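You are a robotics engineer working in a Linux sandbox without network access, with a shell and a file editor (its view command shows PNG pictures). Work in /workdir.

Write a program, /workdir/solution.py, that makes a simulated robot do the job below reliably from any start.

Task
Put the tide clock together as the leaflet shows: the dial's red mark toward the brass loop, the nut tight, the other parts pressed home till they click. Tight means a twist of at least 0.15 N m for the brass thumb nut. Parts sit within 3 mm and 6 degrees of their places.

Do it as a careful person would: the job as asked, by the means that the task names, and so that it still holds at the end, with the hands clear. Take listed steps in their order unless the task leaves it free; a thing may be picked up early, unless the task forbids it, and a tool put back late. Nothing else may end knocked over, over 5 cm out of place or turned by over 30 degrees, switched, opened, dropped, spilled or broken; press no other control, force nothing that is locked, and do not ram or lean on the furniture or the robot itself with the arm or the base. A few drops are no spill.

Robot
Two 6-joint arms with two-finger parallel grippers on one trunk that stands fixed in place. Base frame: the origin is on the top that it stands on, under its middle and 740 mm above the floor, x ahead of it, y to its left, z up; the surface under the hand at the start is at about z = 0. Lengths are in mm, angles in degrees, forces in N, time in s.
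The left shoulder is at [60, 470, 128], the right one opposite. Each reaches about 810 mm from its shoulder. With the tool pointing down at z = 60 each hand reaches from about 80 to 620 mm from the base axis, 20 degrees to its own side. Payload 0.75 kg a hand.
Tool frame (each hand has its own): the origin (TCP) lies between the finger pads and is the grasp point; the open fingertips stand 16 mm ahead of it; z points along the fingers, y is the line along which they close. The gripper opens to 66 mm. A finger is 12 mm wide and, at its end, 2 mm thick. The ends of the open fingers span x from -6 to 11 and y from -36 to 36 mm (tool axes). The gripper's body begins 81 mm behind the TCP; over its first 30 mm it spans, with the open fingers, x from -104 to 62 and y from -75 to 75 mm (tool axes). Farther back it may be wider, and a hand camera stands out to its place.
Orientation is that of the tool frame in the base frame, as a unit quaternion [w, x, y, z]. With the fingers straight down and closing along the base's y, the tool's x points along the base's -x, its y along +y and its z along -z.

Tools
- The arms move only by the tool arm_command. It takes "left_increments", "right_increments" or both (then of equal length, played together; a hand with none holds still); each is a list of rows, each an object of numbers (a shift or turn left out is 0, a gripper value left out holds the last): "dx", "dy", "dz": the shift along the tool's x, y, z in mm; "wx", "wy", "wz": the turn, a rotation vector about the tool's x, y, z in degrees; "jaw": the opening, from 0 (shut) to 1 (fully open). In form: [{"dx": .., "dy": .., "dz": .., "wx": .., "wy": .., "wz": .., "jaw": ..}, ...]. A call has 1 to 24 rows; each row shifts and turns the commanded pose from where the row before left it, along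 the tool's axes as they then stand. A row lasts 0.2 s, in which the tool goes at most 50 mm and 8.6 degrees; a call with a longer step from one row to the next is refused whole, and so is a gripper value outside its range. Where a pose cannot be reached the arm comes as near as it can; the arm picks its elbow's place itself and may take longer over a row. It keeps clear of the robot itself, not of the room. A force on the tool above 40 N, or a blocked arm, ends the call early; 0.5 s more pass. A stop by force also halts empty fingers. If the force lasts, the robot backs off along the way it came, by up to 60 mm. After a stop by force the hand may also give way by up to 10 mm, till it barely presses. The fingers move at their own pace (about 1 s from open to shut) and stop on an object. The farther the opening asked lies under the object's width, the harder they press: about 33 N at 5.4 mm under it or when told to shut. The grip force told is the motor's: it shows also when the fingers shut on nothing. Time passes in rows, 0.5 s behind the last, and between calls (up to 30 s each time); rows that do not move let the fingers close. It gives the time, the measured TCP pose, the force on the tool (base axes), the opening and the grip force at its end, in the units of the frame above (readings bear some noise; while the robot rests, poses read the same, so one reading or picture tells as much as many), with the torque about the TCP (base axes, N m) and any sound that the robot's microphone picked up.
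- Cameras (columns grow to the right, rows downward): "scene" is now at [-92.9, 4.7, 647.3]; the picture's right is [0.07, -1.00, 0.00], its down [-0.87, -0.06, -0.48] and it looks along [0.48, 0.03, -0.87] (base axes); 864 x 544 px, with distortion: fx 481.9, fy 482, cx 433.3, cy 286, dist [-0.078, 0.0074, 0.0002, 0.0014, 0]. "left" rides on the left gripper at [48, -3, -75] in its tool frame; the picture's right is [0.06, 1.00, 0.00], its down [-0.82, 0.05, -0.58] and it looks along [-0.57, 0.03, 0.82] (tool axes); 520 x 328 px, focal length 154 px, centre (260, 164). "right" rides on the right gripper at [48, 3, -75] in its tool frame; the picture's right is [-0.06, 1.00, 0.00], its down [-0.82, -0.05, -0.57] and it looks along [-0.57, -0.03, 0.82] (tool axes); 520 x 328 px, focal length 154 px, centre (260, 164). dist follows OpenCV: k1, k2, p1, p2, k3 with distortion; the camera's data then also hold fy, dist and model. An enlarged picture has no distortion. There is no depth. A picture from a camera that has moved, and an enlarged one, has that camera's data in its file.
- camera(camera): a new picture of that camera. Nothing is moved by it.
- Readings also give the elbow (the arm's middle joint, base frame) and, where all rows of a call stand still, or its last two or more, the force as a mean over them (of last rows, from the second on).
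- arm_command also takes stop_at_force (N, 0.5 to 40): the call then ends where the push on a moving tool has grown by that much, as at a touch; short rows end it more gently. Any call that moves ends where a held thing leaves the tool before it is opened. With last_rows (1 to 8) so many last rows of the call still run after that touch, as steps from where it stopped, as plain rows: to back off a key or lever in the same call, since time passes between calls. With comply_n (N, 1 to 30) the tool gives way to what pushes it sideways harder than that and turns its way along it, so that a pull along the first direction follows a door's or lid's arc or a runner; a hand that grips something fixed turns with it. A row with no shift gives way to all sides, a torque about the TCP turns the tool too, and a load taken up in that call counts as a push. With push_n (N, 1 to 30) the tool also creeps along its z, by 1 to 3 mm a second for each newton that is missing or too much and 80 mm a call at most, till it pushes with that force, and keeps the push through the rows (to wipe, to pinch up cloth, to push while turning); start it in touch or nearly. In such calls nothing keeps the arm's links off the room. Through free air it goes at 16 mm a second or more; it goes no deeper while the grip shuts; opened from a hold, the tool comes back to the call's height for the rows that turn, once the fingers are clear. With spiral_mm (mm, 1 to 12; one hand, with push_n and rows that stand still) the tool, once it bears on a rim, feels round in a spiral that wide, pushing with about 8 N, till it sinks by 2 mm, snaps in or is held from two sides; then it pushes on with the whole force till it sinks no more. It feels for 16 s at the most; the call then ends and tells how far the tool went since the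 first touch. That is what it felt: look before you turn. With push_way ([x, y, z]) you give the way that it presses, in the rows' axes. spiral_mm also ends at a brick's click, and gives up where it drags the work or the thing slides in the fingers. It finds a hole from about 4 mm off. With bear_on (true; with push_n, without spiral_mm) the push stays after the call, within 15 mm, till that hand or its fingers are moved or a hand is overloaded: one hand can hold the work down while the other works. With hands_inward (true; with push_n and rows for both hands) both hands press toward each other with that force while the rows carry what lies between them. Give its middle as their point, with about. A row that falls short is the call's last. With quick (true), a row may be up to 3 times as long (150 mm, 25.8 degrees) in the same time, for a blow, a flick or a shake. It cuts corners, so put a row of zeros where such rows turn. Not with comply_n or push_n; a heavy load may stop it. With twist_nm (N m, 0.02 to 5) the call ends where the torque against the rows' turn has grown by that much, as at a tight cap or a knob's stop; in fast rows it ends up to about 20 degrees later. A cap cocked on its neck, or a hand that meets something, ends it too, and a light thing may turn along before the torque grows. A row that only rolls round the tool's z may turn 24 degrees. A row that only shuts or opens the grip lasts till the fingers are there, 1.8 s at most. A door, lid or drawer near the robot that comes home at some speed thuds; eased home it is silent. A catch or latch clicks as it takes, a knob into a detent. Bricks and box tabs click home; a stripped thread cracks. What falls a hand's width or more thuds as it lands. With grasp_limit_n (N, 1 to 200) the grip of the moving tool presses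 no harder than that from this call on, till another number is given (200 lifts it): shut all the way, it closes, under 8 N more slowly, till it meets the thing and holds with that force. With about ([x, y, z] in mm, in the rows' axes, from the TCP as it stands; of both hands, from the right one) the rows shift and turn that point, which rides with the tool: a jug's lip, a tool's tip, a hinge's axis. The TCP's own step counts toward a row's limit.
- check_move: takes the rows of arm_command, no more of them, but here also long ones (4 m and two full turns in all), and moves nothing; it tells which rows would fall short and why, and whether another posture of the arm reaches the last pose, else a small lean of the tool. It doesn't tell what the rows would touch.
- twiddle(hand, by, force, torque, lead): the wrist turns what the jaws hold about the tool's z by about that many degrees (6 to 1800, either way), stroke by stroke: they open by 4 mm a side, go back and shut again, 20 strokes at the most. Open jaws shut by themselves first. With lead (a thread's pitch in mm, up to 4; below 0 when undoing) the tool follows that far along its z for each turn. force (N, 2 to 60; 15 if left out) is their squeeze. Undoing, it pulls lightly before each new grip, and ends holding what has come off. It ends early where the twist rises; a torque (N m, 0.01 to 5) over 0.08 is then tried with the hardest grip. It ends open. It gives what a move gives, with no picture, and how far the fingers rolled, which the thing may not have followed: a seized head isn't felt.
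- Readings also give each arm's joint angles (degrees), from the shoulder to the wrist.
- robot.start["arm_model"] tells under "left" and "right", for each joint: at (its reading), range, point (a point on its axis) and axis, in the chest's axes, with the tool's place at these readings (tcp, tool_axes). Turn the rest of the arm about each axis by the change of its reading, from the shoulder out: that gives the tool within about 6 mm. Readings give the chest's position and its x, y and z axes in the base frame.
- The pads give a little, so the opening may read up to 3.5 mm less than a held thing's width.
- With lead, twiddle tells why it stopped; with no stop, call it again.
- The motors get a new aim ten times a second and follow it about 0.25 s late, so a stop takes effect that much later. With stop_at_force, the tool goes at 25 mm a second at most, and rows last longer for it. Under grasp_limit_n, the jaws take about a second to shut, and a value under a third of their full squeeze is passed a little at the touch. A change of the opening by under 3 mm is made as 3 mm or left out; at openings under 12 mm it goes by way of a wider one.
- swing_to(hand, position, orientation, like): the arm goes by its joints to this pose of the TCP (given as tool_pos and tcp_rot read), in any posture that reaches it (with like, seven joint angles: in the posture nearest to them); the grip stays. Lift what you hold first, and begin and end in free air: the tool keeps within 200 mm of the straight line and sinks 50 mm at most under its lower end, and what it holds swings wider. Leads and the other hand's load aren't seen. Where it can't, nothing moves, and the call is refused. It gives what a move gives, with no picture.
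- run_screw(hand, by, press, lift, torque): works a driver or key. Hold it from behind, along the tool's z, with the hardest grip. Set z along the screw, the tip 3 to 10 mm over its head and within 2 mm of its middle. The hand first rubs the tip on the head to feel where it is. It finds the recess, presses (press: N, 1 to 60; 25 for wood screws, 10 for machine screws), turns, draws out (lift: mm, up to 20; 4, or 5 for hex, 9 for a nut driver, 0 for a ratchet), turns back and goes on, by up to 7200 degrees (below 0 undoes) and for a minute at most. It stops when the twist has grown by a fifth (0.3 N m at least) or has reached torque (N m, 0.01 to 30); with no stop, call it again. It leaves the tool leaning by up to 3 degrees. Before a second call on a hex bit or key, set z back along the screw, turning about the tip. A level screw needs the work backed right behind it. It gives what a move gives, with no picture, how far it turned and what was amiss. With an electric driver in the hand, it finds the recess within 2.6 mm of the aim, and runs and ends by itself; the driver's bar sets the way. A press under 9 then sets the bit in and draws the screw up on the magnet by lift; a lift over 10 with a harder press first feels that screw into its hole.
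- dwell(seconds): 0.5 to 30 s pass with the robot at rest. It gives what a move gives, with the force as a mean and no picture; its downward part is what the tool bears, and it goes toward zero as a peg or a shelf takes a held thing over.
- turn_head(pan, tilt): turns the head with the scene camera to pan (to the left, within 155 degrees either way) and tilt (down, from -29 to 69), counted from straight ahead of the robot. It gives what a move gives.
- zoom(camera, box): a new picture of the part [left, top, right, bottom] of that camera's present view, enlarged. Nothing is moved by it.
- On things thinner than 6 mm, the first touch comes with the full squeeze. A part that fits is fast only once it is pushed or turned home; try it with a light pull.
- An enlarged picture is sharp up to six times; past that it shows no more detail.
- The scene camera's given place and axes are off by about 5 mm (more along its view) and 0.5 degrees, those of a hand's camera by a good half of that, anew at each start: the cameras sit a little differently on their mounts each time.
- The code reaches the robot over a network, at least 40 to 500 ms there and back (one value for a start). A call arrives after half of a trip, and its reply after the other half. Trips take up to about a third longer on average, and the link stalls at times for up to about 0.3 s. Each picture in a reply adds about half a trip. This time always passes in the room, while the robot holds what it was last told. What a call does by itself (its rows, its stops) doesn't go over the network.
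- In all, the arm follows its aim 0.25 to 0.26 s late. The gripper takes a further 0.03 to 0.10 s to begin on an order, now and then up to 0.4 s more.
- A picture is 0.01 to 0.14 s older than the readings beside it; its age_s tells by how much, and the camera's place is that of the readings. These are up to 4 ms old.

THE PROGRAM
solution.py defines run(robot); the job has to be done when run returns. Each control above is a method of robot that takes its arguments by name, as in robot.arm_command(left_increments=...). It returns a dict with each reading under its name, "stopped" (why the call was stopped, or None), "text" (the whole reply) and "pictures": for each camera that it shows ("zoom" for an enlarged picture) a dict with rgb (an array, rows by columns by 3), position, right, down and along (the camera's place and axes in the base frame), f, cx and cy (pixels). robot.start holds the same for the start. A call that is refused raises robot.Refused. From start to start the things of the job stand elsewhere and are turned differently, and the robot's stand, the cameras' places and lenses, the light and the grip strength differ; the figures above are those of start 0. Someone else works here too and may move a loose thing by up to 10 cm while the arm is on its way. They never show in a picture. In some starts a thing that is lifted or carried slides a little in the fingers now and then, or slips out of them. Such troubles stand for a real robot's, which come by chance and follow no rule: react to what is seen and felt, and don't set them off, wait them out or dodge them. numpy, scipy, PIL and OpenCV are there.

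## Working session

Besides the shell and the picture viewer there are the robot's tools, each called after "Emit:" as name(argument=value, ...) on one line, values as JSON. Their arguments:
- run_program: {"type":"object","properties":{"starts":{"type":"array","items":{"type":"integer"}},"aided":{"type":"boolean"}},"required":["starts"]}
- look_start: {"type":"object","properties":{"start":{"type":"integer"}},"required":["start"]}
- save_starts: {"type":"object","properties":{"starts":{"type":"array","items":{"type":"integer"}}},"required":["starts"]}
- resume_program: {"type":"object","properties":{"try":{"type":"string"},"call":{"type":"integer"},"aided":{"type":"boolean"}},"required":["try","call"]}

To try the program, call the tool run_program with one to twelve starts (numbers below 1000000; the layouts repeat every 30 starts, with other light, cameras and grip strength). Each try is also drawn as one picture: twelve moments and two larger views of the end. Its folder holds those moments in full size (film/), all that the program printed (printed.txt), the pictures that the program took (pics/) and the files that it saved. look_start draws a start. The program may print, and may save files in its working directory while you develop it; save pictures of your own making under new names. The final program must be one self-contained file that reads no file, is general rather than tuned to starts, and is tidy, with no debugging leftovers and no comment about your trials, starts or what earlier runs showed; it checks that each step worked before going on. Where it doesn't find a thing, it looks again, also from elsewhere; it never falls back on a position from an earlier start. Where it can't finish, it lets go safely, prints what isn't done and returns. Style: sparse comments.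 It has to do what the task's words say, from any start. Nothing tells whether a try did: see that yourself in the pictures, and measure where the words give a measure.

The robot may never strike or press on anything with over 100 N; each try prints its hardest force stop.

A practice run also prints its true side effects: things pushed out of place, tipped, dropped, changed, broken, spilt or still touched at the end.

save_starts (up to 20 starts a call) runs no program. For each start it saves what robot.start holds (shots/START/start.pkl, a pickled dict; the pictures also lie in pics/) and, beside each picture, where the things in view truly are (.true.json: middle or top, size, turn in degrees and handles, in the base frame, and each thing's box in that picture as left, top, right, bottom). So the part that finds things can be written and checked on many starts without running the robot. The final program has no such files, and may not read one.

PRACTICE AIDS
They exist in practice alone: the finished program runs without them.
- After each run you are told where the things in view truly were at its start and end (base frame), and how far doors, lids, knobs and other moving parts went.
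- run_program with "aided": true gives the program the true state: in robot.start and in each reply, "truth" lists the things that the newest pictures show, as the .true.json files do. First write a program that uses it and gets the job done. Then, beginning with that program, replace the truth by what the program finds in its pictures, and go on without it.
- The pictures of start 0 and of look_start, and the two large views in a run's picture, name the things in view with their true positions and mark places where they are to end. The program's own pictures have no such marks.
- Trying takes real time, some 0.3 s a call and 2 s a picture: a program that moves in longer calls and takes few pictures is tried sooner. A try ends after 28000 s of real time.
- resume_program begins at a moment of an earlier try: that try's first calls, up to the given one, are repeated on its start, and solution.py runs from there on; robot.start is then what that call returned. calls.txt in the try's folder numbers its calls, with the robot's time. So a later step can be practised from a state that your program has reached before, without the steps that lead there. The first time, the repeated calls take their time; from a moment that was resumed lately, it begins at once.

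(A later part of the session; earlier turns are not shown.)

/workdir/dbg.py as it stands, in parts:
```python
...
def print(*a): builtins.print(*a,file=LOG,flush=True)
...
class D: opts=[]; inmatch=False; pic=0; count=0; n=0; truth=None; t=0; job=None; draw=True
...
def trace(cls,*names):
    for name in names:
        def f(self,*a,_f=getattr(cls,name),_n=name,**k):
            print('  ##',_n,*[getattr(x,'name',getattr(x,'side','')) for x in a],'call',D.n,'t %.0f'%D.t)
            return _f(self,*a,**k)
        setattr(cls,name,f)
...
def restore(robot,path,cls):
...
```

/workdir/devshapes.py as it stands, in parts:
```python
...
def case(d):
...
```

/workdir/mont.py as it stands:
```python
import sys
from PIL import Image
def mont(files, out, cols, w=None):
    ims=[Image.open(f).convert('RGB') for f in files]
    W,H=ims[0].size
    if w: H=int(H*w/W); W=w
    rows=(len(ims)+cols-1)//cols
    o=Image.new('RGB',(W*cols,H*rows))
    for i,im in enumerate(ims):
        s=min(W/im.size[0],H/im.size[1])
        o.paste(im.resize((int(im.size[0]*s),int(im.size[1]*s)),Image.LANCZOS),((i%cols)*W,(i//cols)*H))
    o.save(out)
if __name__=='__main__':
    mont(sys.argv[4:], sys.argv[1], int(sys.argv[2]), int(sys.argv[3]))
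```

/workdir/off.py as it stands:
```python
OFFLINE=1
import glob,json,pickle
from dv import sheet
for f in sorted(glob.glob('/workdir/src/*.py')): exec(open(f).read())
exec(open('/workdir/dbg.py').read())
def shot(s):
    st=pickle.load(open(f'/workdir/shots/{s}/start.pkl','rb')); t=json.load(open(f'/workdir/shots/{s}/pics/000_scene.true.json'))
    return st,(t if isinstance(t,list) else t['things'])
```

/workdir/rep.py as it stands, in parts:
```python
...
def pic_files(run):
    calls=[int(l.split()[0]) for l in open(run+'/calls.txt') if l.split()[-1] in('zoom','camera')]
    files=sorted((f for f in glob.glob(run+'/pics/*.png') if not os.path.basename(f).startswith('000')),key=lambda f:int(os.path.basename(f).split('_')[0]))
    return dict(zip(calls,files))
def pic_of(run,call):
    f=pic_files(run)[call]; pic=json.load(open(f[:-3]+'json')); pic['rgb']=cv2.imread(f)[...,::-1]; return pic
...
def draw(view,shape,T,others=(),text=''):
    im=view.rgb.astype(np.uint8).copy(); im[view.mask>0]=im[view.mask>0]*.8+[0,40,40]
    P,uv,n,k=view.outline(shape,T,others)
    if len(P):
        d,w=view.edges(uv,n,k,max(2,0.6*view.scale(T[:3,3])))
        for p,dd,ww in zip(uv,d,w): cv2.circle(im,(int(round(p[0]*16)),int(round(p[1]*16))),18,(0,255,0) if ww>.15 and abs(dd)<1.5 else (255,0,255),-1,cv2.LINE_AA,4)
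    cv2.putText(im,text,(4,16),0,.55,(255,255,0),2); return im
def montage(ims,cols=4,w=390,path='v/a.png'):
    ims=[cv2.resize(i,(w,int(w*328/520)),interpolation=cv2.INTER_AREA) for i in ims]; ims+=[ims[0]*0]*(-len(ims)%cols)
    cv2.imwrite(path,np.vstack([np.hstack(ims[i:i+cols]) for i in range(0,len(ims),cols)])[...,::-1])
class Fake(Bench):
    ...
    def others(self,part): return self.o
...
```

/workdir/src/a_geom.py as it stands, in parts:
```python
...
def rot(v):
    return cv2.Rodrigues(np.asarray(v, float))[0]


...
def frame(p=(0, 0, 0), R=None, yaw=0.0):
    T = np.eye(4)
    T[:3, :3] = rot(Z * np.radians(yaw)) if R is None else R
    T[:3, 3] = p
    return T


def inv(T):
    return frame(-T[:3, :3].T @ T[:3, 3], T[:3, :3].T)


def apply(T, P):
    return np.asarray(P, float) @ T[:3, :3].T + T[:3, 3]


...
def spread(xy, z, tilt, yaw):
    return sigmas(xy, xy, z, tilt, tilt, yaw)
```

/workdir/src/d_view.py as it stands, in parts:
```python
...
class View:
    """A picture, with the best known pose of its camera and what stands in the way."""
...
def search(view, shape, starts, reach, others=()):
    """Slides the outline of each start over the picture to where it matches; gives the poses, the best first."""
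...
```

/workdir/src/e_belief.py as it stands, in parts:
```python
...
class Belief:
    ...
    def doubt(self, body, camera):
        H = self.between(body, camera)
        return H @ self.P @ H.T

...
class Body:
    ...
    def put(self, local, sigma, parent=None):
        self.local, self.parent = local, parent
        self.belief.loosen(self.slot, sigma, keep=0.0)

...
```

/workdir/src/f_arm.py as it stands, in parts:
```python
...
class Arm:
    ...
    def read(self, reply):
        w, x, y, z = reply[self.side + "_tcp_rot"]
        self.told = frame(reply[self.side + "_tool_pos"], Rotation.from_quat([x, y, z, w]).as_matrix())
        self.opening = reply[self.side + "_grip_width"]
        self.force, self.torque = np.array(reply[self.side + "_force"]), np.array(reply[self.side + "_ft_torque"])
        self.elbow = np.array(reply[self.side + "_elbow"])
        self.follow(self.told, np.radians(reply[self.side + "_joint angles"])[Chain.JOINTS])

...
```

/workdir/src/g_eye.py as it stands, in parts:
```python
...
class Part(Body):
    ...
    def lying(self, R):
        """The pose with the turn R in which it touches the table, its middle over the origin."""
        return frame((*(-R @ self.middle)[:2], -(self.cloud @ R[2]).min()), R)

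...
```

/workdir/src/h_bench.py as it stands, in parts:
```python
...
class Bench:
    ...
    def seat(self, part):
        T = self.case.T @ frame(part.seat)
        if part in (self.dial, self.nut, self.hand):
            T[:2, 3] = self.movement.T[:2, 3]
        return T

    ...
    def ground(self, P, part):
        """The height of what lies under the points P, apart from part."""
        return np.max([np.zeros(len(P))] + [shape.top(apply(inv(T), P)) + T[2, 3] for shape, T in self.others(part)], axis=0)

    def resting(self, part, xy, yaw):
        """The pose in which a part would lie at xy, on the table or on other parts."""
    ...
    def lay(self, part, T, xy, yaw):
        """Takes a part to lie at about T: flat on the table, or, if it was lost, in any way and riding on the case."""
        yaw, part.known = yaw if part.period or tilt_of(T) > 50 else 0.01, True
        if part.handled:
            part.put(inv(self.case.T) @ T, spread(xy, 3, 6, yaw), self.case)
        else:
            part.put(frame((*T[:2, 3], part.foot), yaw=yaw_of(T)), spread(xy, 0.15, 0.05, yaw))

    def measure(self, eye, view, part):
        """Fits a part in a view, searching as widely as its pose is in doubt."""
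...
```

```bash
cd /workdir && python3 mont.py v/a.png 3 600 runs/033_start33/L056.jpg runs/033_start33/L074.jpg runs/033_start33/L1912.jpg runs/033_start33/L1915.jpg runs/033_start33/L1916.jpg runs/033_start33/L1951.jpg; sed -n '1917,1990p' runs/033_start33/log.txt | cut -c1-180 | grep -v step
```

```text
  ## bring movement call 796 t 1505
    plan movement [180.  -9.] -> [165.  52.] cost 1.1 right lean 95 twists [-84, 79] span 548
  ## pick right movement  call 796 t 1505
  ## gauge right call 796 t 1505
    look 1792 right rim sup 0.99 mark 0.99 n 154 chi 7 [0.8 -0.1 -3.6 | 0.1 -0.7 -0.1] at [ 343.  -162.2   -3.6] -0.0 tilt 1   TRUE [ 341. -163.    0.] -84.0 0
    look 1793 right rim sup 0.99 mark 0.99 n 160 chi 2 [0.4 0.9 0.3 | 0.2 -0.2 -0.0] at [ 342.  -161.6    0.3] -0.0 tilt 0   TRUE [ 341. -163.    0.] -84.0 0
    look 1794 right rim sup 0.97 mark 0.97 n 144 chi 1 [-0.2 0.3 -0.1 | 0.1 -0.0 -0.0] at [ 341.6 -162.2   -0.1] -0.0 tilt 0   TRUE [ 341. -163.    0.] -84.0 0
    look 1795 right movement sup 0.72 mark 0.79 n 86 chi 19 [0.0 -1.7 0.4 | -0.6 -1.3 -0.5] at [179.1 -12.   32.3] 19.8 tilt 132   TRUE [183. -29. -19.] -163.0 132
    look 1796 right movement sup 0.65 mark 0.37 n 105 chi 9 [-1.0 0.6 0.7 | 0.0 0.1 0.1] at [177.6 -10.6  33. ] 19.1 tilt 132   TRUE [183. -29. -19.] -163.0 132
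    grasp movement 52.8 [-0.5 0.7 0.8 | -0.7 0.1 -0.2]
    look 1797 right movement sup 0.85 mark 0.56 n 81 chi 3 [-0.3 1.0 -0.4 | -0.7 -0.5 -0.4] at [176.3 -12.7  43.9] 18.2 tilt 131   TRUE [182. -31.  -6.] -162.0 131
    held True [-0.6 -0.0 0.7 | 0.5 0.8 0.2] w 52.8
  ## set_down right movement  call 818 t 1542
    look 1798 right movement sup 0.86 mark 0.59 n 81 chi 0 [-0.1 0.0 -0.2 | 0.1 0.1 -0.0] at [174.9  44.3  96.3] -100.9 tilt 67   TRUE [155.  48.  72.] 79.0 68
    held True [-0.0 0.0 0.2 | -0.1 0.1 -0.0] w 52.8
  ## locate movement call 833 t 1571
  ## survey scene  movement call 834 t 1571
    look 1799 scene movement sup 0.31 mark 0.00 n 106 chi 1 [-0.4 -0.3 -0.2 | 3.3 -2.5 1.7] at [ 229.  -391.2   -0.2] 1.7 tilt 4 probe BAD TRUE [117.  56. -19.] 78.0 132
    look 1800 scene movement sup 0.34 mark -1.00 n 80 chi 3 [1.3 0.7 -0.3 | 7.2 6.3 -0.3] at [ 198.  -374.5   26.4] -12.3 tilt 97 probe BAD TRUE [117.  56. -19.] 78.0 132
    look 1801 scene movement sup 0.23 mark 0.00 n 99 chi 1 [-0.9 -0.8 0.1 | 1.8 -3.0 0.6] at [ 214.9 -391.4   31.2] -146.2 tilt 134 probe BAD TRUE [117.  56. -19.] 78.0 132
    look 1802 scene movement sup 0.27 mark 0.00 n 105 chi 9 [-2.2 -1.4 1.4 | -9.3 12.5 -2.9] at [121.   58.1   1.4] 72.1 tilt 16 probe BAD TRUE [117.  56. -19.] 78.0 132
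    look 1803 scene movement sup 0.55 mark 0.21 n 104 chi 13 [-0.5 -1.5 -2.5 | 20.0 2.3 -2.5] at [135.1  55.   24.3] -113.4 tilt 87 probe BAD TRUE [117.  56. -19.] 78.0 132
    look 1804 scene movement sup 0.97 mark 0.92 n 91 chi 0 [-0.0 0.4 0.7 | 0.1 1.0 1.9] at [133.4  53.5  31.8] -101.3 tilt 132 probe  TRUE [117.  56. -19.] 78.0 132
    look 1805 scene movement sup 0.98 mark 1.00 n 91 chi 0 [-0.1 -0.0 0.2 | -0.0 -0.0 -0.0] at [133.3  53.4  32. ] -101.2 tilt 132   TRUE [117.  56. -19.] 78.0 132
  ## locate case call 837 t 1571
    look 1806 scene case sup 0.97 mark 1.00 n 374 chi 0 [0.0 0.0 -0.0 | 0.0 -0.0 -0.0] at [333.4  87.9  -0. ] -80.5 tilt 0   TRUE [333.  87.   0.] -81.0 0
  ## bring movement call 838 t 1571
    plan movement [133.  53.] -> [173.  51.] cost 11.0 left lean 94 twists [-116, -20] span 534
    plan movement [133.  53.] -> [158. 101.] cost 11.0 left lean 94 twists [-116, -19] span 484
    plan movement [133.  53.] -> [180. 146.] cost 11.0 left lean 94 twists [-116, -14] span 451
    plan movement [133.  53.] -> [150. 186.] cost 11.0 left lean 94 twists [-116, -15] span 404
    plan movement [133.  53.] -> [203. 191.] cost 11.0 left lean 94 twists [-116, -9] span 421
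    plan movement [133.  53.] -> [173. 231.] cost 11.0 left lean 94 twists [-116, -10] span 374
  ## pick left movement  call 838 t 1571
    look 1807 left movement sup 0.75 mark 0.39 n 69 chi 6 [-0.8 -0.0 0.5 | 0.0 0.6 -0.0] at [132.5  53.4  32.6] -101.0 tilt 131   TRUE [117.  56. -19.] 78.0 132
    look 1808 left movement sup 0.60 mark 0.30 n 105 chi 1 [0.2 0.1 0.1 | 0.0 0.0 -0.0] at [133.3  53.5  32.7] -101.3 tilt 132   TRUE [117.  56. -19.] 78.0 132
    grasp movement 52.8 [-0.2 0.9 0.2 | 0.2 -0.3 -0.0]
    look 1809 left movement sup 0.77 mark 0.43 n 81 chi 1 [0.4 0.1 -0.5 | -0.0 0.6 -0.3] at [134.6  56.8  44.5] -102.0 tilt 131   TRUE [118.  60.  -7.] 79.0 132
    held True [0.0 0.1 0.5 | 0.3 0.6 0.2] w 52.8
  ## set_down left movement  call 857 t 1605
    look 1810 left movement sup 0.76 mark 0.25 n 87 chi 2 [-2.1 2.6 -2.1 | 0.9 -0.4 -0.6] at [200.2 180.4 100.4] -142.2 tilt 69 slip6  TRUE [187. 196.  76.] 38.0 69
    held True [2.2 0.0 3.3 | -1.0 0.5 0.2] w 52.8
  ## locate movement call 870 t 1632
  ## survey scene  movement call 871 t 1632
    look 1811 scene movement sup 0.86 mark 0.68 n 106 chi 0 [0.5 -0.0 0.6 | -1.0 -0.5 -1.1] at [207.5 177.    0.6] 38.4 tilt 1 probe  TRUE [207. 176.   0.] 39.0 0
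    look 1812 scene movement sup 0.56 mark 0.24 n 95 chi 10 [2.0 -1.0 -4.8 | 5.4 -11.8 1.4] at [182.9 159.   22. ] 125.3 tilt 77 probe BAD TRUE [207. 176.   0.] 39.0 0
    look 1813 scene movement sup 0.74 mark -1.00 n 72 chi 14 [4.6 2.2 -2.8 | -11.3 12.9 -1.7] at [198.7 171.1  28.3] 126.6 tilt 150 probe  TRUE [207. 176.   0.] 39.0 0
    look 1814 scene movement sup 0.85 mark 0.68 n 106 chi 0 [-0.4 -0.3 0.7 | -0.2 0.0 -0.1] at [207.1 176.7   1.3] 38.3 tilt 1   TRUE [207. 176.   0.] 39.0 0
  ## locate case call 873 t 1632
    look 1815 scene case sup 0.97 mark 1.00 n 374 chi 0 [0.0 0.0 0.0 | 0.0 -0.0 -0.0] at [333.4  87.9  -0. ] -80.5 tilt 0   TRUE [333.  87.   0.] -81.0 0
  ## bring movement call 874 t 1632
    plan movement [207. 177.] -> [333.  88.] cost 0.1 left lean 0 twists [-13, 25] span 487
  ## pick left movement  call 874 t 1632
```

View /workdir/v/a.png

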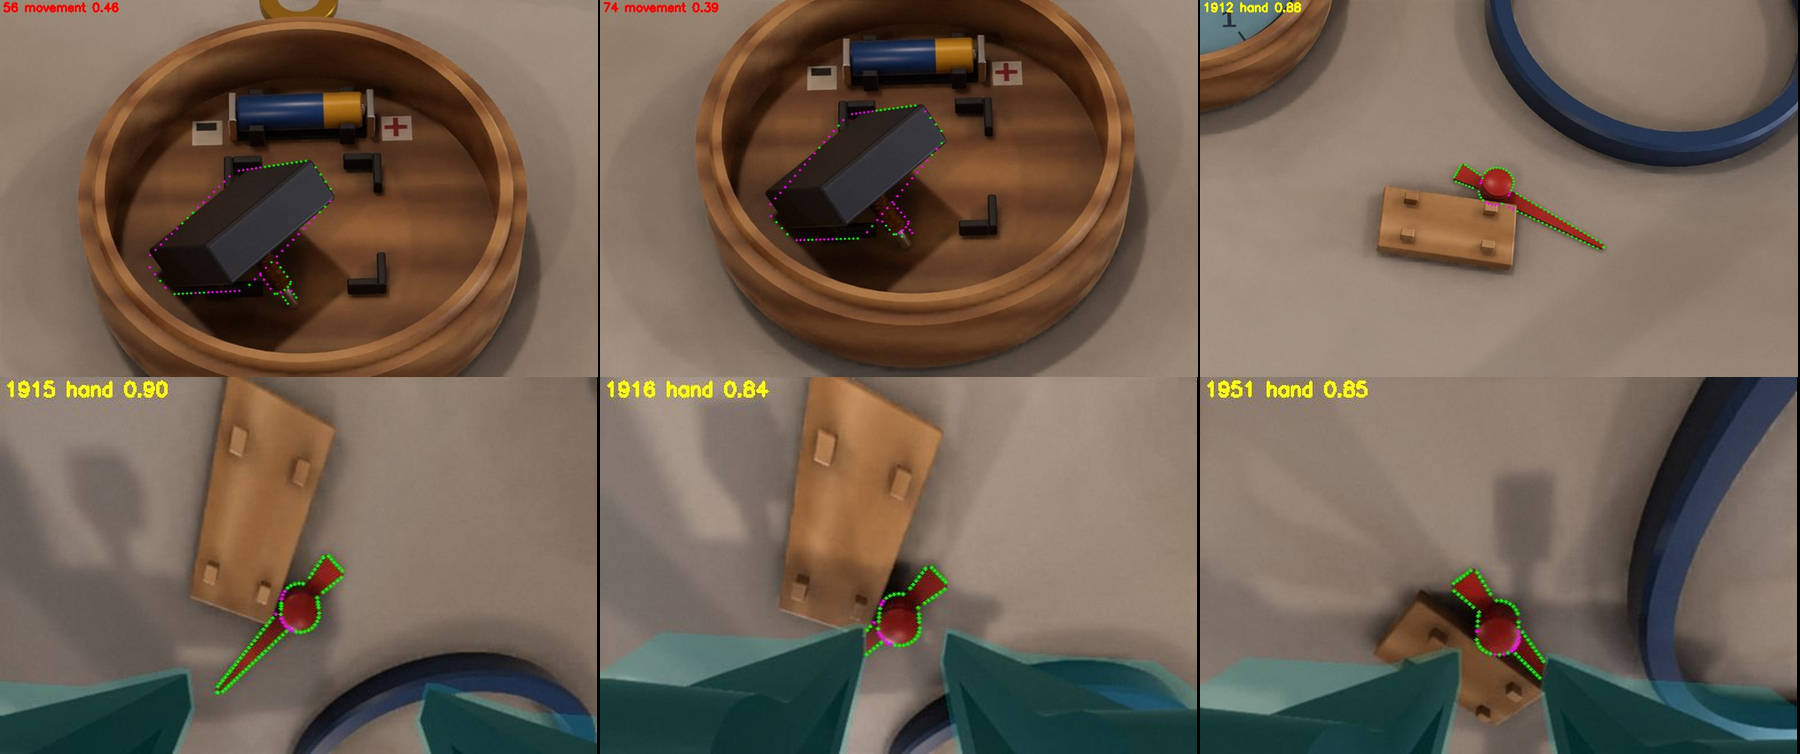

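```bash
cd /workdir && for f in runs/029*/printed.txt runs/031*/printed.txt runs/033*/log.txt; do echo "$f $(grep -h 'DONE dial' $f | sed 's/ call.*//') $(grep -h 'FINAL dial' $f) $(grep -h 'FINAL hand' $f)"; done; sed -n '/## screw/,/DONE nut/p' runs/033_start32/log.txt | grep -v "      step" | awk '/roll/{printf "%s:%s ", $5,$7; next} {print ""; print}' | cut -c1-300 | grep -v '^$' | grep -v -E "## (release|take_nut|stroke)|case sup"; grep -h "scene cell" runs/033_start3*/log.txt | grep -v BAD | awk '{print $10}' | sort -n | uniq -c | head
```

```text
runs/029_start10/printed.txt   DONE dial miss [0.91 0.02 0.04 0.12]   FINAL dial True [0.71 0.11 0.03 0.46]   FINAL hand True [ 2.42  0.    0.01 -0.32]
runs/029_start15/printed.txt   DONE dial miss [ 0.34 -0.    0.04 -0.16]   FINAL dial True [ 0.57  0.13  0.09 -0.16]   FINAL hand True [ 0.71 -0.03  0.01  0.04]
runs/029_start2/printed.txt   DONE dial miss [ 0.27 -0.02  0.04  0.1 ]   FINAL dial True [0.12 0.12 0.06 0.12]   FINAL hand True [ 1.67 -0.04  0.01  0.7 ]
runs/029_start3/printed.txt   DONE dial miss [ 0.55  0.    0.06 -0.27]   FINAL dial True [ 0.4   0.15  0.06 -0.28]   FINAL hand True [ 0.22  0.    0.01 -1.11]
runs/031_start0/printed.txt   DONE dial miss [ 0.73 -0.03  0.03  0.09]   FINAL dial True [ 0.26  0.16  0.07 -0.01]   FINAL hand False [239.3  -50.24   0.04   2.78]
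runs/031_start1/printed.txt   DONE dial miss [ 0.82  0.01  0.02 -0.12]   FINAL dial True [0.95 0.21 0.03 0.3 ]   FINAL hand True [ 0.1   0.03  0.01 -0.49]
runs/031_start13/printed.txt   DONE dial miss [ 0.76 -0.05  0.05  0.05]   FINAL dial True [0.91 0.17 0.04 0.15]   FINAL hand True [0.28 0.02 0.02 0.02]
runs/031_start4/printed.txt   DONE dial miss [ 0.39 -0.02  0.    0.08]   FINAL dial True [ 0.59  0.17  0.06 -0.2 ]   FINAL hand True [ 0.72 -0.    0.01  0.01]
runs/031_start5/printed.txt   DONE dial miss [ 0.48 -0.    0.05  0.31]   FINAL dial True [0.7  0.16 0.05 0.29]   FINAL hand True [0.28 0.04 0.01 0.01]
runs/031_start6/printed.txt   DONE dial miss [ 0.62 -0.06  0.08  0.13]   FINAL dial True [1.11 0.15 0.05 0.12]   FINAL hand True [ 0.37  0.01  0.02 -0.21]
runs/031_start7/printed.txt   DONE dial miss [ 0.87 -0.    0.04 -0.  ]   FINAL dial True [0.77 0.21 0.06 0.14]   FINAL hand True [0.21 0.02 0.02 0.31]
runs/031_start9/printed.txt   DONE dial miss [ 0.62 -0.06  0.08  0.14]   FINAL dial True [0.66 0.14 0.08 0.17]   FINAL hand True [0.59 0.   0.01 0.02]
runs/033_start30/log.txt   DONE dial miss [ 0.04 -0.02  0.04  0.17]   FINAL dial True [ 0.45  0.19  0.04 -0.04]   FINAL hand True [ 0.34  0.    0.01 -0.06]
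runs/033_start32/log.txt   DONE dial miss [ 0.81 -0.01  0.05  0.49]   FINAL dial True [0.41 0.13 0.03 1.59]   FINAL hand True [ 0.37 -0.    0.01  0.13]
runs/033_start33/log.txt   DONE dial miss [ 0.12 -0.01  0.04 -0.03]   FINAL dial True [ 0.24  0.18  0.05 -0.03]   FINAL hand True [ 0.32 -0.02  0.01 -1.02]
runs/033_start38/log.txt   DONE dial miss [ 1.14 -0.03  0.02 -0.09]   FINAL dial True [1.28 0.2  0.02 0.11]   FINAL hand True [ 1.63 -0.    0.   -0.16]
runs/033_start41/log.txt   DONE dial miss [0.97 0.01 0.03 0.3 ]   FINAL dial True [ 0.62  0.18  0.05 -0.05]   FINAL hand True [0.31 0.01 0.   0.23]
runs/033_start42/log.txt   DONE dial miss [ 0.95 -0.02  0.05  0.08]   FINAL dial True [0.66 0.16 0.05 0.03]   FINAL hand True [ 0.06  0.01  0.02 -0.04]
runs/033_start44/log.txt   DONE dial miss [ 0.92  0.02  0.05 -0.09]   FINAL dial True [ 1.15  0.18  0.06 -5.53]   FINAL hand True [0.43 0.02 0.02 0.16]
runs/033_start45/log.txt   DONE dial miss [1.09 0.02 0.03 0.14]   FINAL dial True [  0.38   0.27   0.09 170.98]   FINAL hand False [ 275.26  -50.39    0.05 -173.1 ]
runs/033_start46/log.txt   DONE dial miss [ 0.8  -0.01  0.04  0.05]   FINAL dial True [ 0.76  0.17  0.08 -0.01]   FINAL hand True [ 0.06 -0.    0.01  0.16]
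runs/033_start47/log.txt   DONE dial miss [0.73 0.   0.08 0.12]   FINAL dial True [0.77 0.22 0.05 0.18]   FINAL hand True [ 0.16 -0.    0.01 -0.21]
runs/033_start48/log.txt   DONE dial miss [ 0.96  0.01  0.08 -0.07]   FINAL dial True [ 0.43  0.17  0.06 -0.45]   FINAL hand True [ 0.13 -0.01  0.02  0.14]
runs/033_start49/log.txt   DONE dial miss [0.79 0.   0.04 0.21]   FINAL dial True [  0.73   0.27   0.08 139.88]   FINAL hand False [258.97 -50.49   0.06 -51.37]
  ## screw left call 369 t 438
159:0.033 
-170:-0.040 -166:0.051 -163:0.030 
    look 118 left dial sup 0.90 mark 1.00 n 126 chi 1 [0.3 0.0 0.2 | -0.1 0.0 0.7] at [399.  103.7  29. ] 66.9 tilt 0   TRUE [396. 103.  29.] 67.0 0
    look 120 left nut sup 0.83 mark 0.83 n 101 chi 4 [-0.0 -0.2 -0.1 | -0.2 -0.0 0.0] at [399.1 103.3  47.4] 65.4 tilt 0   TRUE [396. 102.  48.] -26.0 0
    grasp nut 26.4 [0.3 -0.0 -1.0 | 0.1 -0.0 -0.2]
159:0.091 
-170:-0.022 -167:0.036 -163:0.067 
    look 121 left dial sup 0.89 mark 1.00 n 122 chi 1 [0.1 0.4 0.2 | -0.1 0.0 0.2] at [399.  104.2  28.9] 67.0 tilt 0   TRUE [396. 103.  29.] 67.0 0
    look 123 left nut sup 0.77 mark 0.77 n 98 chi 1 [-0.2 0.0 0.2 | -0.0 -0.1 -0.0] at [398.9 103.9  46.6] 65.4 tilt 0   TRUE [396. 102.  46.] 13.0 0
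    grasp nut 26.4 [0.1 -0.1 -0.4 | 0.6 0.3 -0.1]
159:0.078 
-170:-0.018 -166:0.025 -162:0.010 
    look 124 left dial sup 0.90 mark 1.00 n 122 chi 1 [0.1 -0.1 0.2 | -0.1 -0.0 0.1] at [399.1 104.   29. ] 67.1 tilt 0   TRUE [396. 103.  29.] 67.0 0
    look 126 left nut sup 0.80 mark 0.80 n 96 chi 3 [-0.1 -0.0 -0.3 | -0.2 -0.0 -0.0] at [399.1 103.7  45. ] 65.4 tilt 0   TRUE [396. 102.  45.] 50.0 0
    grasp nut 26.7 [0.2 -0.4 0.2 | 0.7 0.6 0.1]
159:0.078 
-169:-0.040 -167:0.038 -163:0.081 
    look 127 left dial sup 0.90 mark 1.00 n 117 chi 1 [-0.1 -0.1 0.1 | -0.1 0.0 -0.1] at [398.9 104.   28.9] 67.0 tilt 0   TRUE [396. 103.  29.] 67.0 0
    look 129 left nut sup 0.79 mark 0.79 n 97 chi 0 [0.1 -0.1 -0.1 | -0.0 -0.0 0.0] at [399.1 103.6  44. ] 65.4 tilt 0   TRUE [396. 102.  44.] 87.0 0
    grasp nut 26.7 [0.1 0.4 0.6 | 1.2 1.0 0.1]
159:0.035 
-170:-0.014 -167:0.031 -163:0.022 
    look 130 left dial sup 0.90 mark 1.00 n 115 chi 0 [0.4 -0.4 0.1 | -0.0 -0.0 0.1] at [399.3 103.6  28.9] 67.1 tilt 0   TRUE [396. 103.  29.] 67.0 0
    look 132 left nut sup 0.79 mark 0.79 n 96 chi 2 [-0.1 -0.0 -0.2 | -0.2 -0.0 -0.0] at [399.2 103.3  42.7] 65.4 tilt 0   TRUE [396. 102.  43.] 125.0 0
    grasp nut 26.4 [-0.3 0.7 0.3 | 0.7 0.5 0.0]
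158:0.059 
-170:-0.034 -167:0.089 -163:0.049 
    look 133 left dial sup 0.87 mark 1.00 n 100 chi 3 [-0.6 0.5 0.4 | -0.1 -0.0 -0.1] at [398.6 104.1  29.3] 66.9 tilt 0   TRUE [396. 103.  29.] 67.0 0
    look 135 left nut sup 0.74 mark 0.74 n 96 chi 5 [0.1 -0.2 0.3 | -0.1 0.0 0.0] at [398.7 103.6  42. ] 65.3 tilt 0   TRUE [396. 102.  42.] 168.0 0
    grasp nut 26.4 [-0.4 1.5 0.5 | 0.3 0.3 0.1]
-170:-0.006 -167:0.088 -162:0.047 
    look 136 left dial sup 0.87 mark 1.00 n 103 chi 0 [-0.1 -0.1 -0.1 | -0.0 0.0 0.0] at [398.5 104.   28.7] 66.9 tilt 0   TRUE [395. 103.  29.] 67.0 0
    look 138 left nut sup 0.70 mark 0.70 n 97 chi 3 [0.1 -0.2 -0.2 | -0.1 -0.1 0.0] at [398.6 103.5  41.6] 65.3 tilt 0   TRUE [396. 102.  42.] 168.0 0
    grasp nut 26.4 [0.3 0.1 0.6 | 0.2 0.0 -0.0]
-144:0.060 -134:0.077 -124:0.065 -114:0.061 -104:0.062 -94:0.044 -84:0.074 -74:0.064 -64:0.068 -54:0.051 -44:0.070 -34:0.042 -24:0.095 -14:0.048 -4:0.048 6:0.029 16:0.098 26:0.100 36:0.056 46:0.051 56:0.069 66:0.083 76:0.063 86:0.054 96:0.054 106:0.097 116:0.107 126:0.179 130:0.249 134:0.300 
  ## withdraw left case call 491 t 580
    look 139 left dial sup 0.87 mark 1.00 n 152 chi 1 [0.3 0.2 -0.1 | 0.0 -0.1 -0.1] at [398.7 104.2  28.7] 66.8 tilt 0   TRUE [395. 103.  29.] 67.0 0
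  ## locate case call 500 t 593
    look 142 scene dial sup 1.00 mark 1.00 n 145 chi 2 [0.2 0.2 -0.0 | 0.0 0.0 -0.1] at [399.  104.3  28.8] 66.7 tilt 0   TRUE [395. 103.  29.] 67.0 0
  DONE nut miss [0. 0. 0. 0.] call 501 t 593 real 716
     18 82
```

```bash
cd /workdir && cat rep.py e2.py; for f in runs/029*/printed.txt runs/031*/printed.txt runs/033*/log.txt; do echo "$f: $(grep -B1 -m1 '## screw' $f | head -1 | cut -c1-100) | $(sed -n '/## screw/,/DONE nut/p' $f | grep -c '## stroke') | $(sed -n '/## screw/,/DONE nut/p' $f | grep roll | tail -5 | awk '{printf "%s ", $7}')"; done
```

```text
"""offline replay of recorded looks"""
exec(open('/workdir/off.py').read())
import os
KIND={k.name:k for k in (Case,Cell,Movement,Dial,Nut,Hand,Rim)}
import functools
@functools.cache
def pic_files(run):
    calls=[int(l.split()[0]) for l in open(run+'/calls.txt') if l.split()[-1] in('zoom','camera')]
    files=sorted((f for f in glob.glob(run+'/pics/*.png') if not os.path.basename(f).startswith('000')),key=lambda f:int(os.path.basename(f).split('_')[0]))
    return dict(zip(calls,files))
def pic_of(run,call):
    f=pic_files(run)[call]; pic=json.load(open(f[:-3]+'json')); pic['rgb']=cv2.imread(f)[...,::-1]; return pic
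def recs(pattern,keep=lambda r:True):
    for run in sorted(glob.glob(pattern)):
        if not os.path.exists(run+'/rec.pkl'): continue
        for r in pickle.load(open(run+'/rec.pkl','rb')):
            if keep(r) and r['call'] in pic_files(run): r['run']=run; yield r
def shape_of(name,closed): return case_shape(False) if name=='case' and closed else KIND[name].shape
def view_of(r):
    v=View(pic_of(r['run'],r['call']),r['camT']); v.mask=cv2.imdecode(r['mask'],0); return v
def others_of(r): return [(shape_of(n,r['closed']),T) for n,T in r['others']]
def draw(view,shape,T,others=(),text=''):
    im=view.rgb.astype(np.uint8).copy(); im[view.mask>0]=im[view.mask>0]*.8+[0,40,40]
    P,uv,n,k=view.outline(shape,T,others)
    if len(P):
        d,w=view.edges(uv,n,k,max(2,0.6*view.scale(T[:3,3])))
        for p,dd,ww in zip(uv,d,w): cv2.circle(im,(int(round(p[0]*16)),int(round(p[1]*16))),18,(0,255,0) if ww>.15 and abs(dd)<1.5 else (255,0,255),-1,cv2.LINE_AA,4)
    cv2.putText(im,text,(4,16),0,.55,(255,255,0),2); return im
def montage(ims,cols=4,w=390,path='v/a.png'):
    ims=[cv2.resize(i,(w,int(w*328/520)),interpolation=cv2.INTER_AREA) for i in ims]; ims+=[ims[0]*0]*(-len(ims)%cols)
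    cv2.imwrite(path,np.vstack([np.hstack(ims[i:i+cols]) for i in range(0,len(ims),cols)])[...,::-1])
class Fake(Bench):
    def __init__(self,r):
        self.belief=b=Belief(); self.part=p=KIND[r['part']](b); p.shape=shape_of(r['part'],r['closed']); p.known=True
        H=r['holder'] if r['holder'] is not None else np.eye(4)
        p.put(inv(H)@r['T'],np.zeros(6),Head(b,H)); Rr=np.kron(np.eye(2),H[:3,:3]); b.P=Rr.T@r['cov']@Rr
        self.eye=Head(b,r['camT']); self.eye.arm=None if r['eye']=='scene' else type('A',(),dict(T=r['tool'])); self.eye.name=r['eye']; self.o=others_of(r); self.parts=[p]
        self.dial=type('D',(),dict(fast=r['closed']))
    def others(self,part): return self.o
D.draw=False
def rematch(r,slips=None):
    F=Fake(r); v=view_of(r); D.truth=r['truth']; D.count=r['n']-1
    got=F.match(F.eye,v,F.part,(Handler.SLIPS if r['slips'] else ()) if slips is None else slips)
    return F,v,got
def run(robot):
    J=restore(robot,'/workdir/runs/031_start0/ck_hand.pkl',Job)
    for p in J.parts: p.cloud=type(p)(Belief()).cloud
    J.link('dwell',seconds=0.5); J.right.aim=J.right.q; J.hand.known=False; J.hand.handled=True
    try: J.assemble()
    except Trouble as t: print(t)
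    J.leave()
runs/029_start10/printed.txt:       step 258 l [-0.2 0.0 2.5 | 0.7 0.3 0.2] z 49.4 F [-2.6  1.   6.6] | 7 | 0.080 0.200 0.209 0.270 0.339 
runs/029_start15/printed.txt:       step 393 l [-0.1 0.0 2.5 | 1.0 0.7 0.0] z 49.6 F [-3.7  5.4  7.1] | 7 | 0.113 0.135 0.207 0.247 0.354 
runs/029_start2/printed.txt:       step 280 l [-0.1 -0.7 2.5 | 0.8 0.6 -0.0] z 48.6 F [-3.1  1.2  5.6] | 7 | 0.046 0.094 0.175 0.256 0.316 
runs/029_start3/printed.txt:       step 234 l [0.0 -0.4 2.5 | 0.6 0.4 0.1] z 49.1 F [-0.5  0.6  5.9] | 7 | 0.082 0.104 0.191 0.240 0.291 
runs/031_start0/printed.txt:       step 245 l [-0.3 -0.4 2.5 | 0.5 0.4 -0.1] z 48.9 F [-3.6  3.2  6.7] | 7 | 0.144 0.104 0.180 0.212 0.273 
runs/031_start1/printed.txt:       step 237 l [-0.3 0.3 2.5 | 0.5 0.4 -0.0] z 48.7 F [-1.8  1.4  5.8] | 8 | 0.059 0.040 0.002 0.343 0.389 
runs/031_start13/printed.txt:       step 269 l [-0.2 -0.0 2.4 | 0.6 0.4 -0.0] z 48.6 F [-4.3  4.9  7. ] | 7 | 0.171 0.212 0.241 0.252 0.274 
runs/031_start4/printed.txt:       step 257 l [-0.4 0.9 2.5 | 0.4 0.4 -0.3] z 48.6 F [-3.6  3.2 11.4] | 7 | 0.106 0.130 0.182 0.230 0.271 
runs/031_start5/printed.txt:       step 223 l [-0.0 0.4 2.4 | 1.2 0.6 0.0] z 48.8 F [-3.5  7.5  4.6] | 7 | 0.119 0.086 0.173 0.222 0.266 
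runs/031_start6/printed.txt:       step 262 l [-0.4 -0.2 2.5 | 0.6 0.6 -0.0] z 49.1 F [-2.   2.1  7.4] | 7 | 0.115 0.116 0.237 0.218 0.309 
runs/031_start7/printed.txt:       step 231 l [-0.2 -1.1 2.5 | 0.5 0.7 -0.2] z 49.1 F [-3.7  3.9  5.3] | 7 | 0.076 0.075 0.116 0.227 0.311 
runs/031_start9/printed.txt:       step 308 l [0.1 0.1 2.5 | 0.2 0.1 0.2] z 48.8 F [-1.3  1.2  9.7] | 7 | 0.079 0.070 0.180 0.210 0.300 
runs/033_start30/log.txt:       step 303 l [-0.4 0.6 2.5 | 0.8 0.7 -0.0] z 49.1 F [-4.4  5.8  7.4] | 7 | 0.083 0.151 0.204 0.243 0.324 
runs/033_start32/log.txt:       step 369 l [0.0 -0.3 2.5 | 0.6 0.7 -0.1] z 49.2 F [-4.2  3.8  4.5] | 7 | 0.097 0.107 0.179 0.249 0.300 
runs/033_start33/log.txt:       step 1120 l [-0.2 -0.7 2.4 | 0.9 0.6 -0.1] z 49.2 F [-4.2  3.7  6.6] | 7 | 0.121 0.160 0.189 0.248 0.319 
runs/033_start38/log.txt:       step 618 l [-1.5 -1.0 2.5 | 0.7 1.1 -0.3] z 48.8 F [-4.8  3.2  8.2] | 7 | 0.150 0.199 0.240 0.221 0.339 
runs/033_start41/log.txt:       step 312 l [0.2 -0.5 2.5 | -0.4 -0.3 -0.1] z 49.0 F [-3.2  3.5  4.4] | 8 | 0.033 0.058 -0.074 0.253 0.299 
runs/033_start42/log.txt:       step 339 l [0.3 -0.3 2.5 | 0.6 0.1 0.1] z 49.4 F [0.4 1.  7.2] | 8 | 0.030 0.010 -0.041 0.270 0.269 
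runs/033_start44/log.txt:       step 413 l [0.0 0.0 2.5 | 0.7 0.6 -0.0] z 48.7 F [-4.4  5.1  6.5] | 7 | 0.070 0.051 0.130 0.250 0.311 
runs/033_start45/log.txt:       step 405 l [-0.0 -1.1 2.5 | 0.1 0.3 0.1] z 41.7 F [-2.2  0.3  6.7] | 125 | 0.095 0.105 0.039 0.021 0.029 
runs/033_start46/log.txt:       step 525 l [0.4 -0.5 2.5 | 1.1 1.0 -0.1] z 49.0 F [-1.6  0.7  7.1] | 7 | 0.061 0.061 0.121 0.220 0.299 
runs/033_start47/log.txt:       step 329 l [-0.6 -0.0 2.5 | -0.1 0.1 -0.1] z 49.0 F [ 0.3 -0.9  9.8] | 7 | 0.102 0.151 0.201 0.231 0.310 
runs/033_start48/log.txt:       step 439 l [0.0 0.1 2.5 | 0.3 0.0 0.1] z 49.4 F [-1.3  1.1  7.8] | 7 | 0.107 0.170 0.196 0.256 0.325 
runs/033_start49/log.txt:       step 331 l [0.4 -0.2 2.5 | 1.1 0.5 0.2] z 41.6 F [ 0.9 -2.   6.2] | 146 | 0.108 0.057 -0.081 0.019 0.079 
```

```bash
cd /workdir && cat > st2.py <<'EOF'
import glob,re,sys,collections,numpy as np
for f in sorted(glob.glob('runs/0[2-9]*/log.txt')+glob.glob('runs/0[23]*/printed.txt')):
    L=open(f).read().split('\n'); last={}; ph=''; busy=None; first=None
    for i,l in enumerate(L):
        if l.startswith('====='): busy=l.split()[1]
        if '##' in l: ph=l.strip()
        m=re.search(r'look \d+ \w+ (\w+) .*TRUE \[(.*)\] (\S+)',l)
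        if m:
            p=m.group(1); xyz=np.array(m.group(2).split(),float); yaw=float(m.group(3))
            if p=='case' and first is None: first=xyz
            picked=any('## insert' in x and p in x or '## set_down' in x and p in x for x in L[:i]) if p in last and np.linalg.norm(xyz[:2]-last[p][0][:2])>15 else True
            if not picked and xyz[2]<10: print(f,p,last[p],'->',xyz,yaw,'|',ph[:40],'| span L %.0f R %.0f'%(np.linalg.norm(xyz[:2]-(60,470)),np.linalg.norm(xyz[:2]-(60,-470))))
            last[p]=(xyz,yaw)
EOF
python3 st2.py
```

```text
runs/027_start3/printed.txt case (array([243., 334., 212.]), 5.0) -> [479. 400.  -1.] 52.0 | ## survey scene  case call 177 t 242 | span L 425 R 966
runs/028_start3/printed.txt case (array([333.,  87.,   0.]), -81.0) -> [280.  69.   0.] -79.0 | ## gauge left case call 27 t 8 | span L 457 R 582
runs/029_start2/printed.txt cell (array([180., 126.,   0.]), -14.0) -> [129. 123.  -1.] -14.0 | ## locate cell call 47 t 65 | span L 354 R 597
runs/029_start3/printed.txt case (array([333.,  87.,   0.]), -81.0) -> [266.  64.   0.] -85.0 | ## gauge left call 27 t 8 | span L 455 R 572
runs/031_start9/printed.txt movement (array([157., 256.,   0.]), 138.0) -> [254. 357.   0.] -90.0 | ## survey scene  movement call 111 t 176 | span L 225 R 849
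runs/033_start32/log.txt movement (array([181.,  -7.,   0.]), 127.0) -> [113.  46.   0.] 120.0 | ## pick left movement  call 151 t 178 | span L 427 R 519
```

```bash
cd /workdir && cp -r src old/src_v5 && cat off.py && cat > x.py <<'EOF'
exec(open('/workdir/rep.py').read())
run='runs/033_start33'
class R:
    class Refused(Exception): pass
J=restore(R(),run+'/ck_movement.pkl',Job)
calls=[c for c in pic_files(run) if 102<=c<=125]
print(calls)
D.draw=False
ims=[]
for c in calls[:12]:
    pic=pic_of(run,c); ims.append(cv2.resize(pic['rgb'],(520,328)))
montage(ims,4,390)
EOF
python3 x.py
```

```text
OFFLINE=1
import glob,json,pickle
from dv import sheet
for f in sorted(glob.glob('/workdir/src/*.py')): exec(open(f).read())
exec(open('/workdir/dbg.py').read())
def shot(s):
    st=pickle.load(open(f'/workdir/shots/{s}/start.pkl','rb')); t=json.load(open(f'/workdir/shots/{s}/pics/000_scene.true.json'))
    return st,(t if isinstance(t,list) else t['things'])
[102, 103, 104, 105, 106, 107, 108, 109, 110, 111, 112, 113, 114, 115, 116, 117, 118, 119, 120, 121, 122, 123, 124, 125]
```

View /workdir/v/a.png

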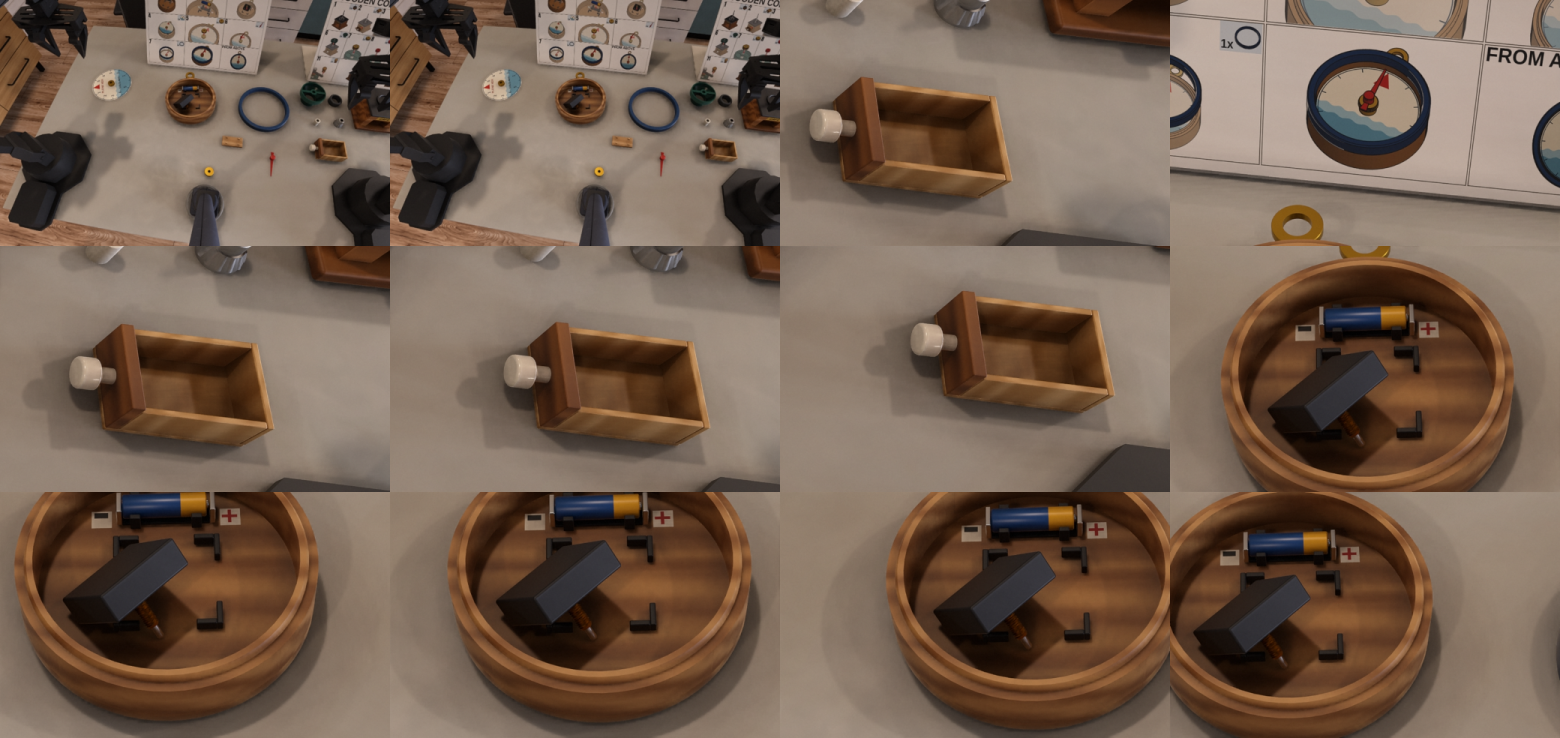

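```bash
cd /workdir && cat > x.py <<'EOF'
exec(open('/workdir/rep.py').read())
run='runs/033_start33'
class R:
    class Refused(Exception): pass
J=restore(R(),run+'/ck_movement.pkl',Job)
D.draw=False
ims=[]; part=J.movement; part.handled=True; eye=J.scene
import time
for c in (109,):
    view=View(pic_of(run,c),eye.T); xy=J.seat(part)[:2,3]; step=150/part.radius
    J.lay(part, J.resting(part, xy, 0), 10, 1)
    reach = 12 + np.sqrt(np.trace(J.belief.doubt(part, eye)[:2, :2])); print(reach)
    p = np.r_[xy, np.median(J.ground(apply(frame((*xy, 0)), part.sole), part))]
    t=time.time()
    T0=search(view,part.shape,[frame(p, yaw=yaw) @ part.lying(rot(np.radians(part.tumbles[1]))) for yaw in np.arange(0, 360, step)],reach,J.others(part))[0]
    print('search',time.time()-t)
    for tilt in (6,10):
        T=T0
        for k in range(4):
            part.known=True; part.put(inv(J.case.T)@T,spread(3,3,tilt,step),J.case); t=time.time()
            f=J.measure(eye,view,part); T=f.T; print(time.time()-t)
            ims.append(draw(view,part.shape,T,J.others(part),'%.2f'%f.support))
montage(ims,4,450)
EOF
python3 x.py
```

```text
26.144189312526443
search 1.0482261180877686
    look 1 scene movement sup 0.45 mark 0.53 n 93 chi 1 [1.0 0.5 1.1 | 2.4 -0.0 -1.6] at [316.8 113.6  43.6] -32.9 tilt 135 probe BAD
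0.3164839744567871
    look 2 scene movement sup 0.45 mark 0.47 n 95 chi 2 [0.2 -0.3 1.6 | -3.0 0.5 -4.7] at [317.  113.3  45.2] -34.8 tilt 132 probe BAD
0.28111910820007324
    look 3 scene movement sup 0.46 mark 0.33 n 96 chi 5 [-2.0 -0.4 3.6 | -0.4 0.5 -1.6] at [315.  112.9  48.7] -36.8 tilt 132 probe BAD
0.2952268123626709
    look 4 scene movement sup 0.45 mark 0.39 n 96 chi 2 [-1.3 -0.3 2.0 | -0.2 -0.2 -0.2] at [313.7 112.5  50.7] -36.4 tilt 132 probe BAD
0.29657912254333496
    look 5 scene movement sup 0.41 mark 0.64 n 92 chi 1 [0.2 0.5 1.8 | 2.7 -2.1 -1.5] at [316.  113.5  44.2] -28.8 tilt 136 probe BAD
0.4357876777648926
    look 6 scene movement sup 0.48 mark 0.59 n 95 chi 3 [-0.9 -0.5 2.9 | -2.8 2.4 -3.6] at [315.1 113.1  47.1] -33.8 tilt 133 probe BAD
0.425403356552124
    look 7 scene movement sup 0.46 mark 0.39 n 96 chi 4 [-1.2 -0.4 3.1 | -0.7 0.7 -2.8] at [313.9 112.7  50.2] -36.8 tilt 132 probe BAD
0.4523804187774658
    look 8 scene movement sup 0.54 mark 0.67 n 96 chi 5 [-2.7 -0.4 3.6 | -0.2 0.2 0.1] at [311.1 112.3  53.9] -36.8 tilt 131 probe BAD
0.47097325325012207
```

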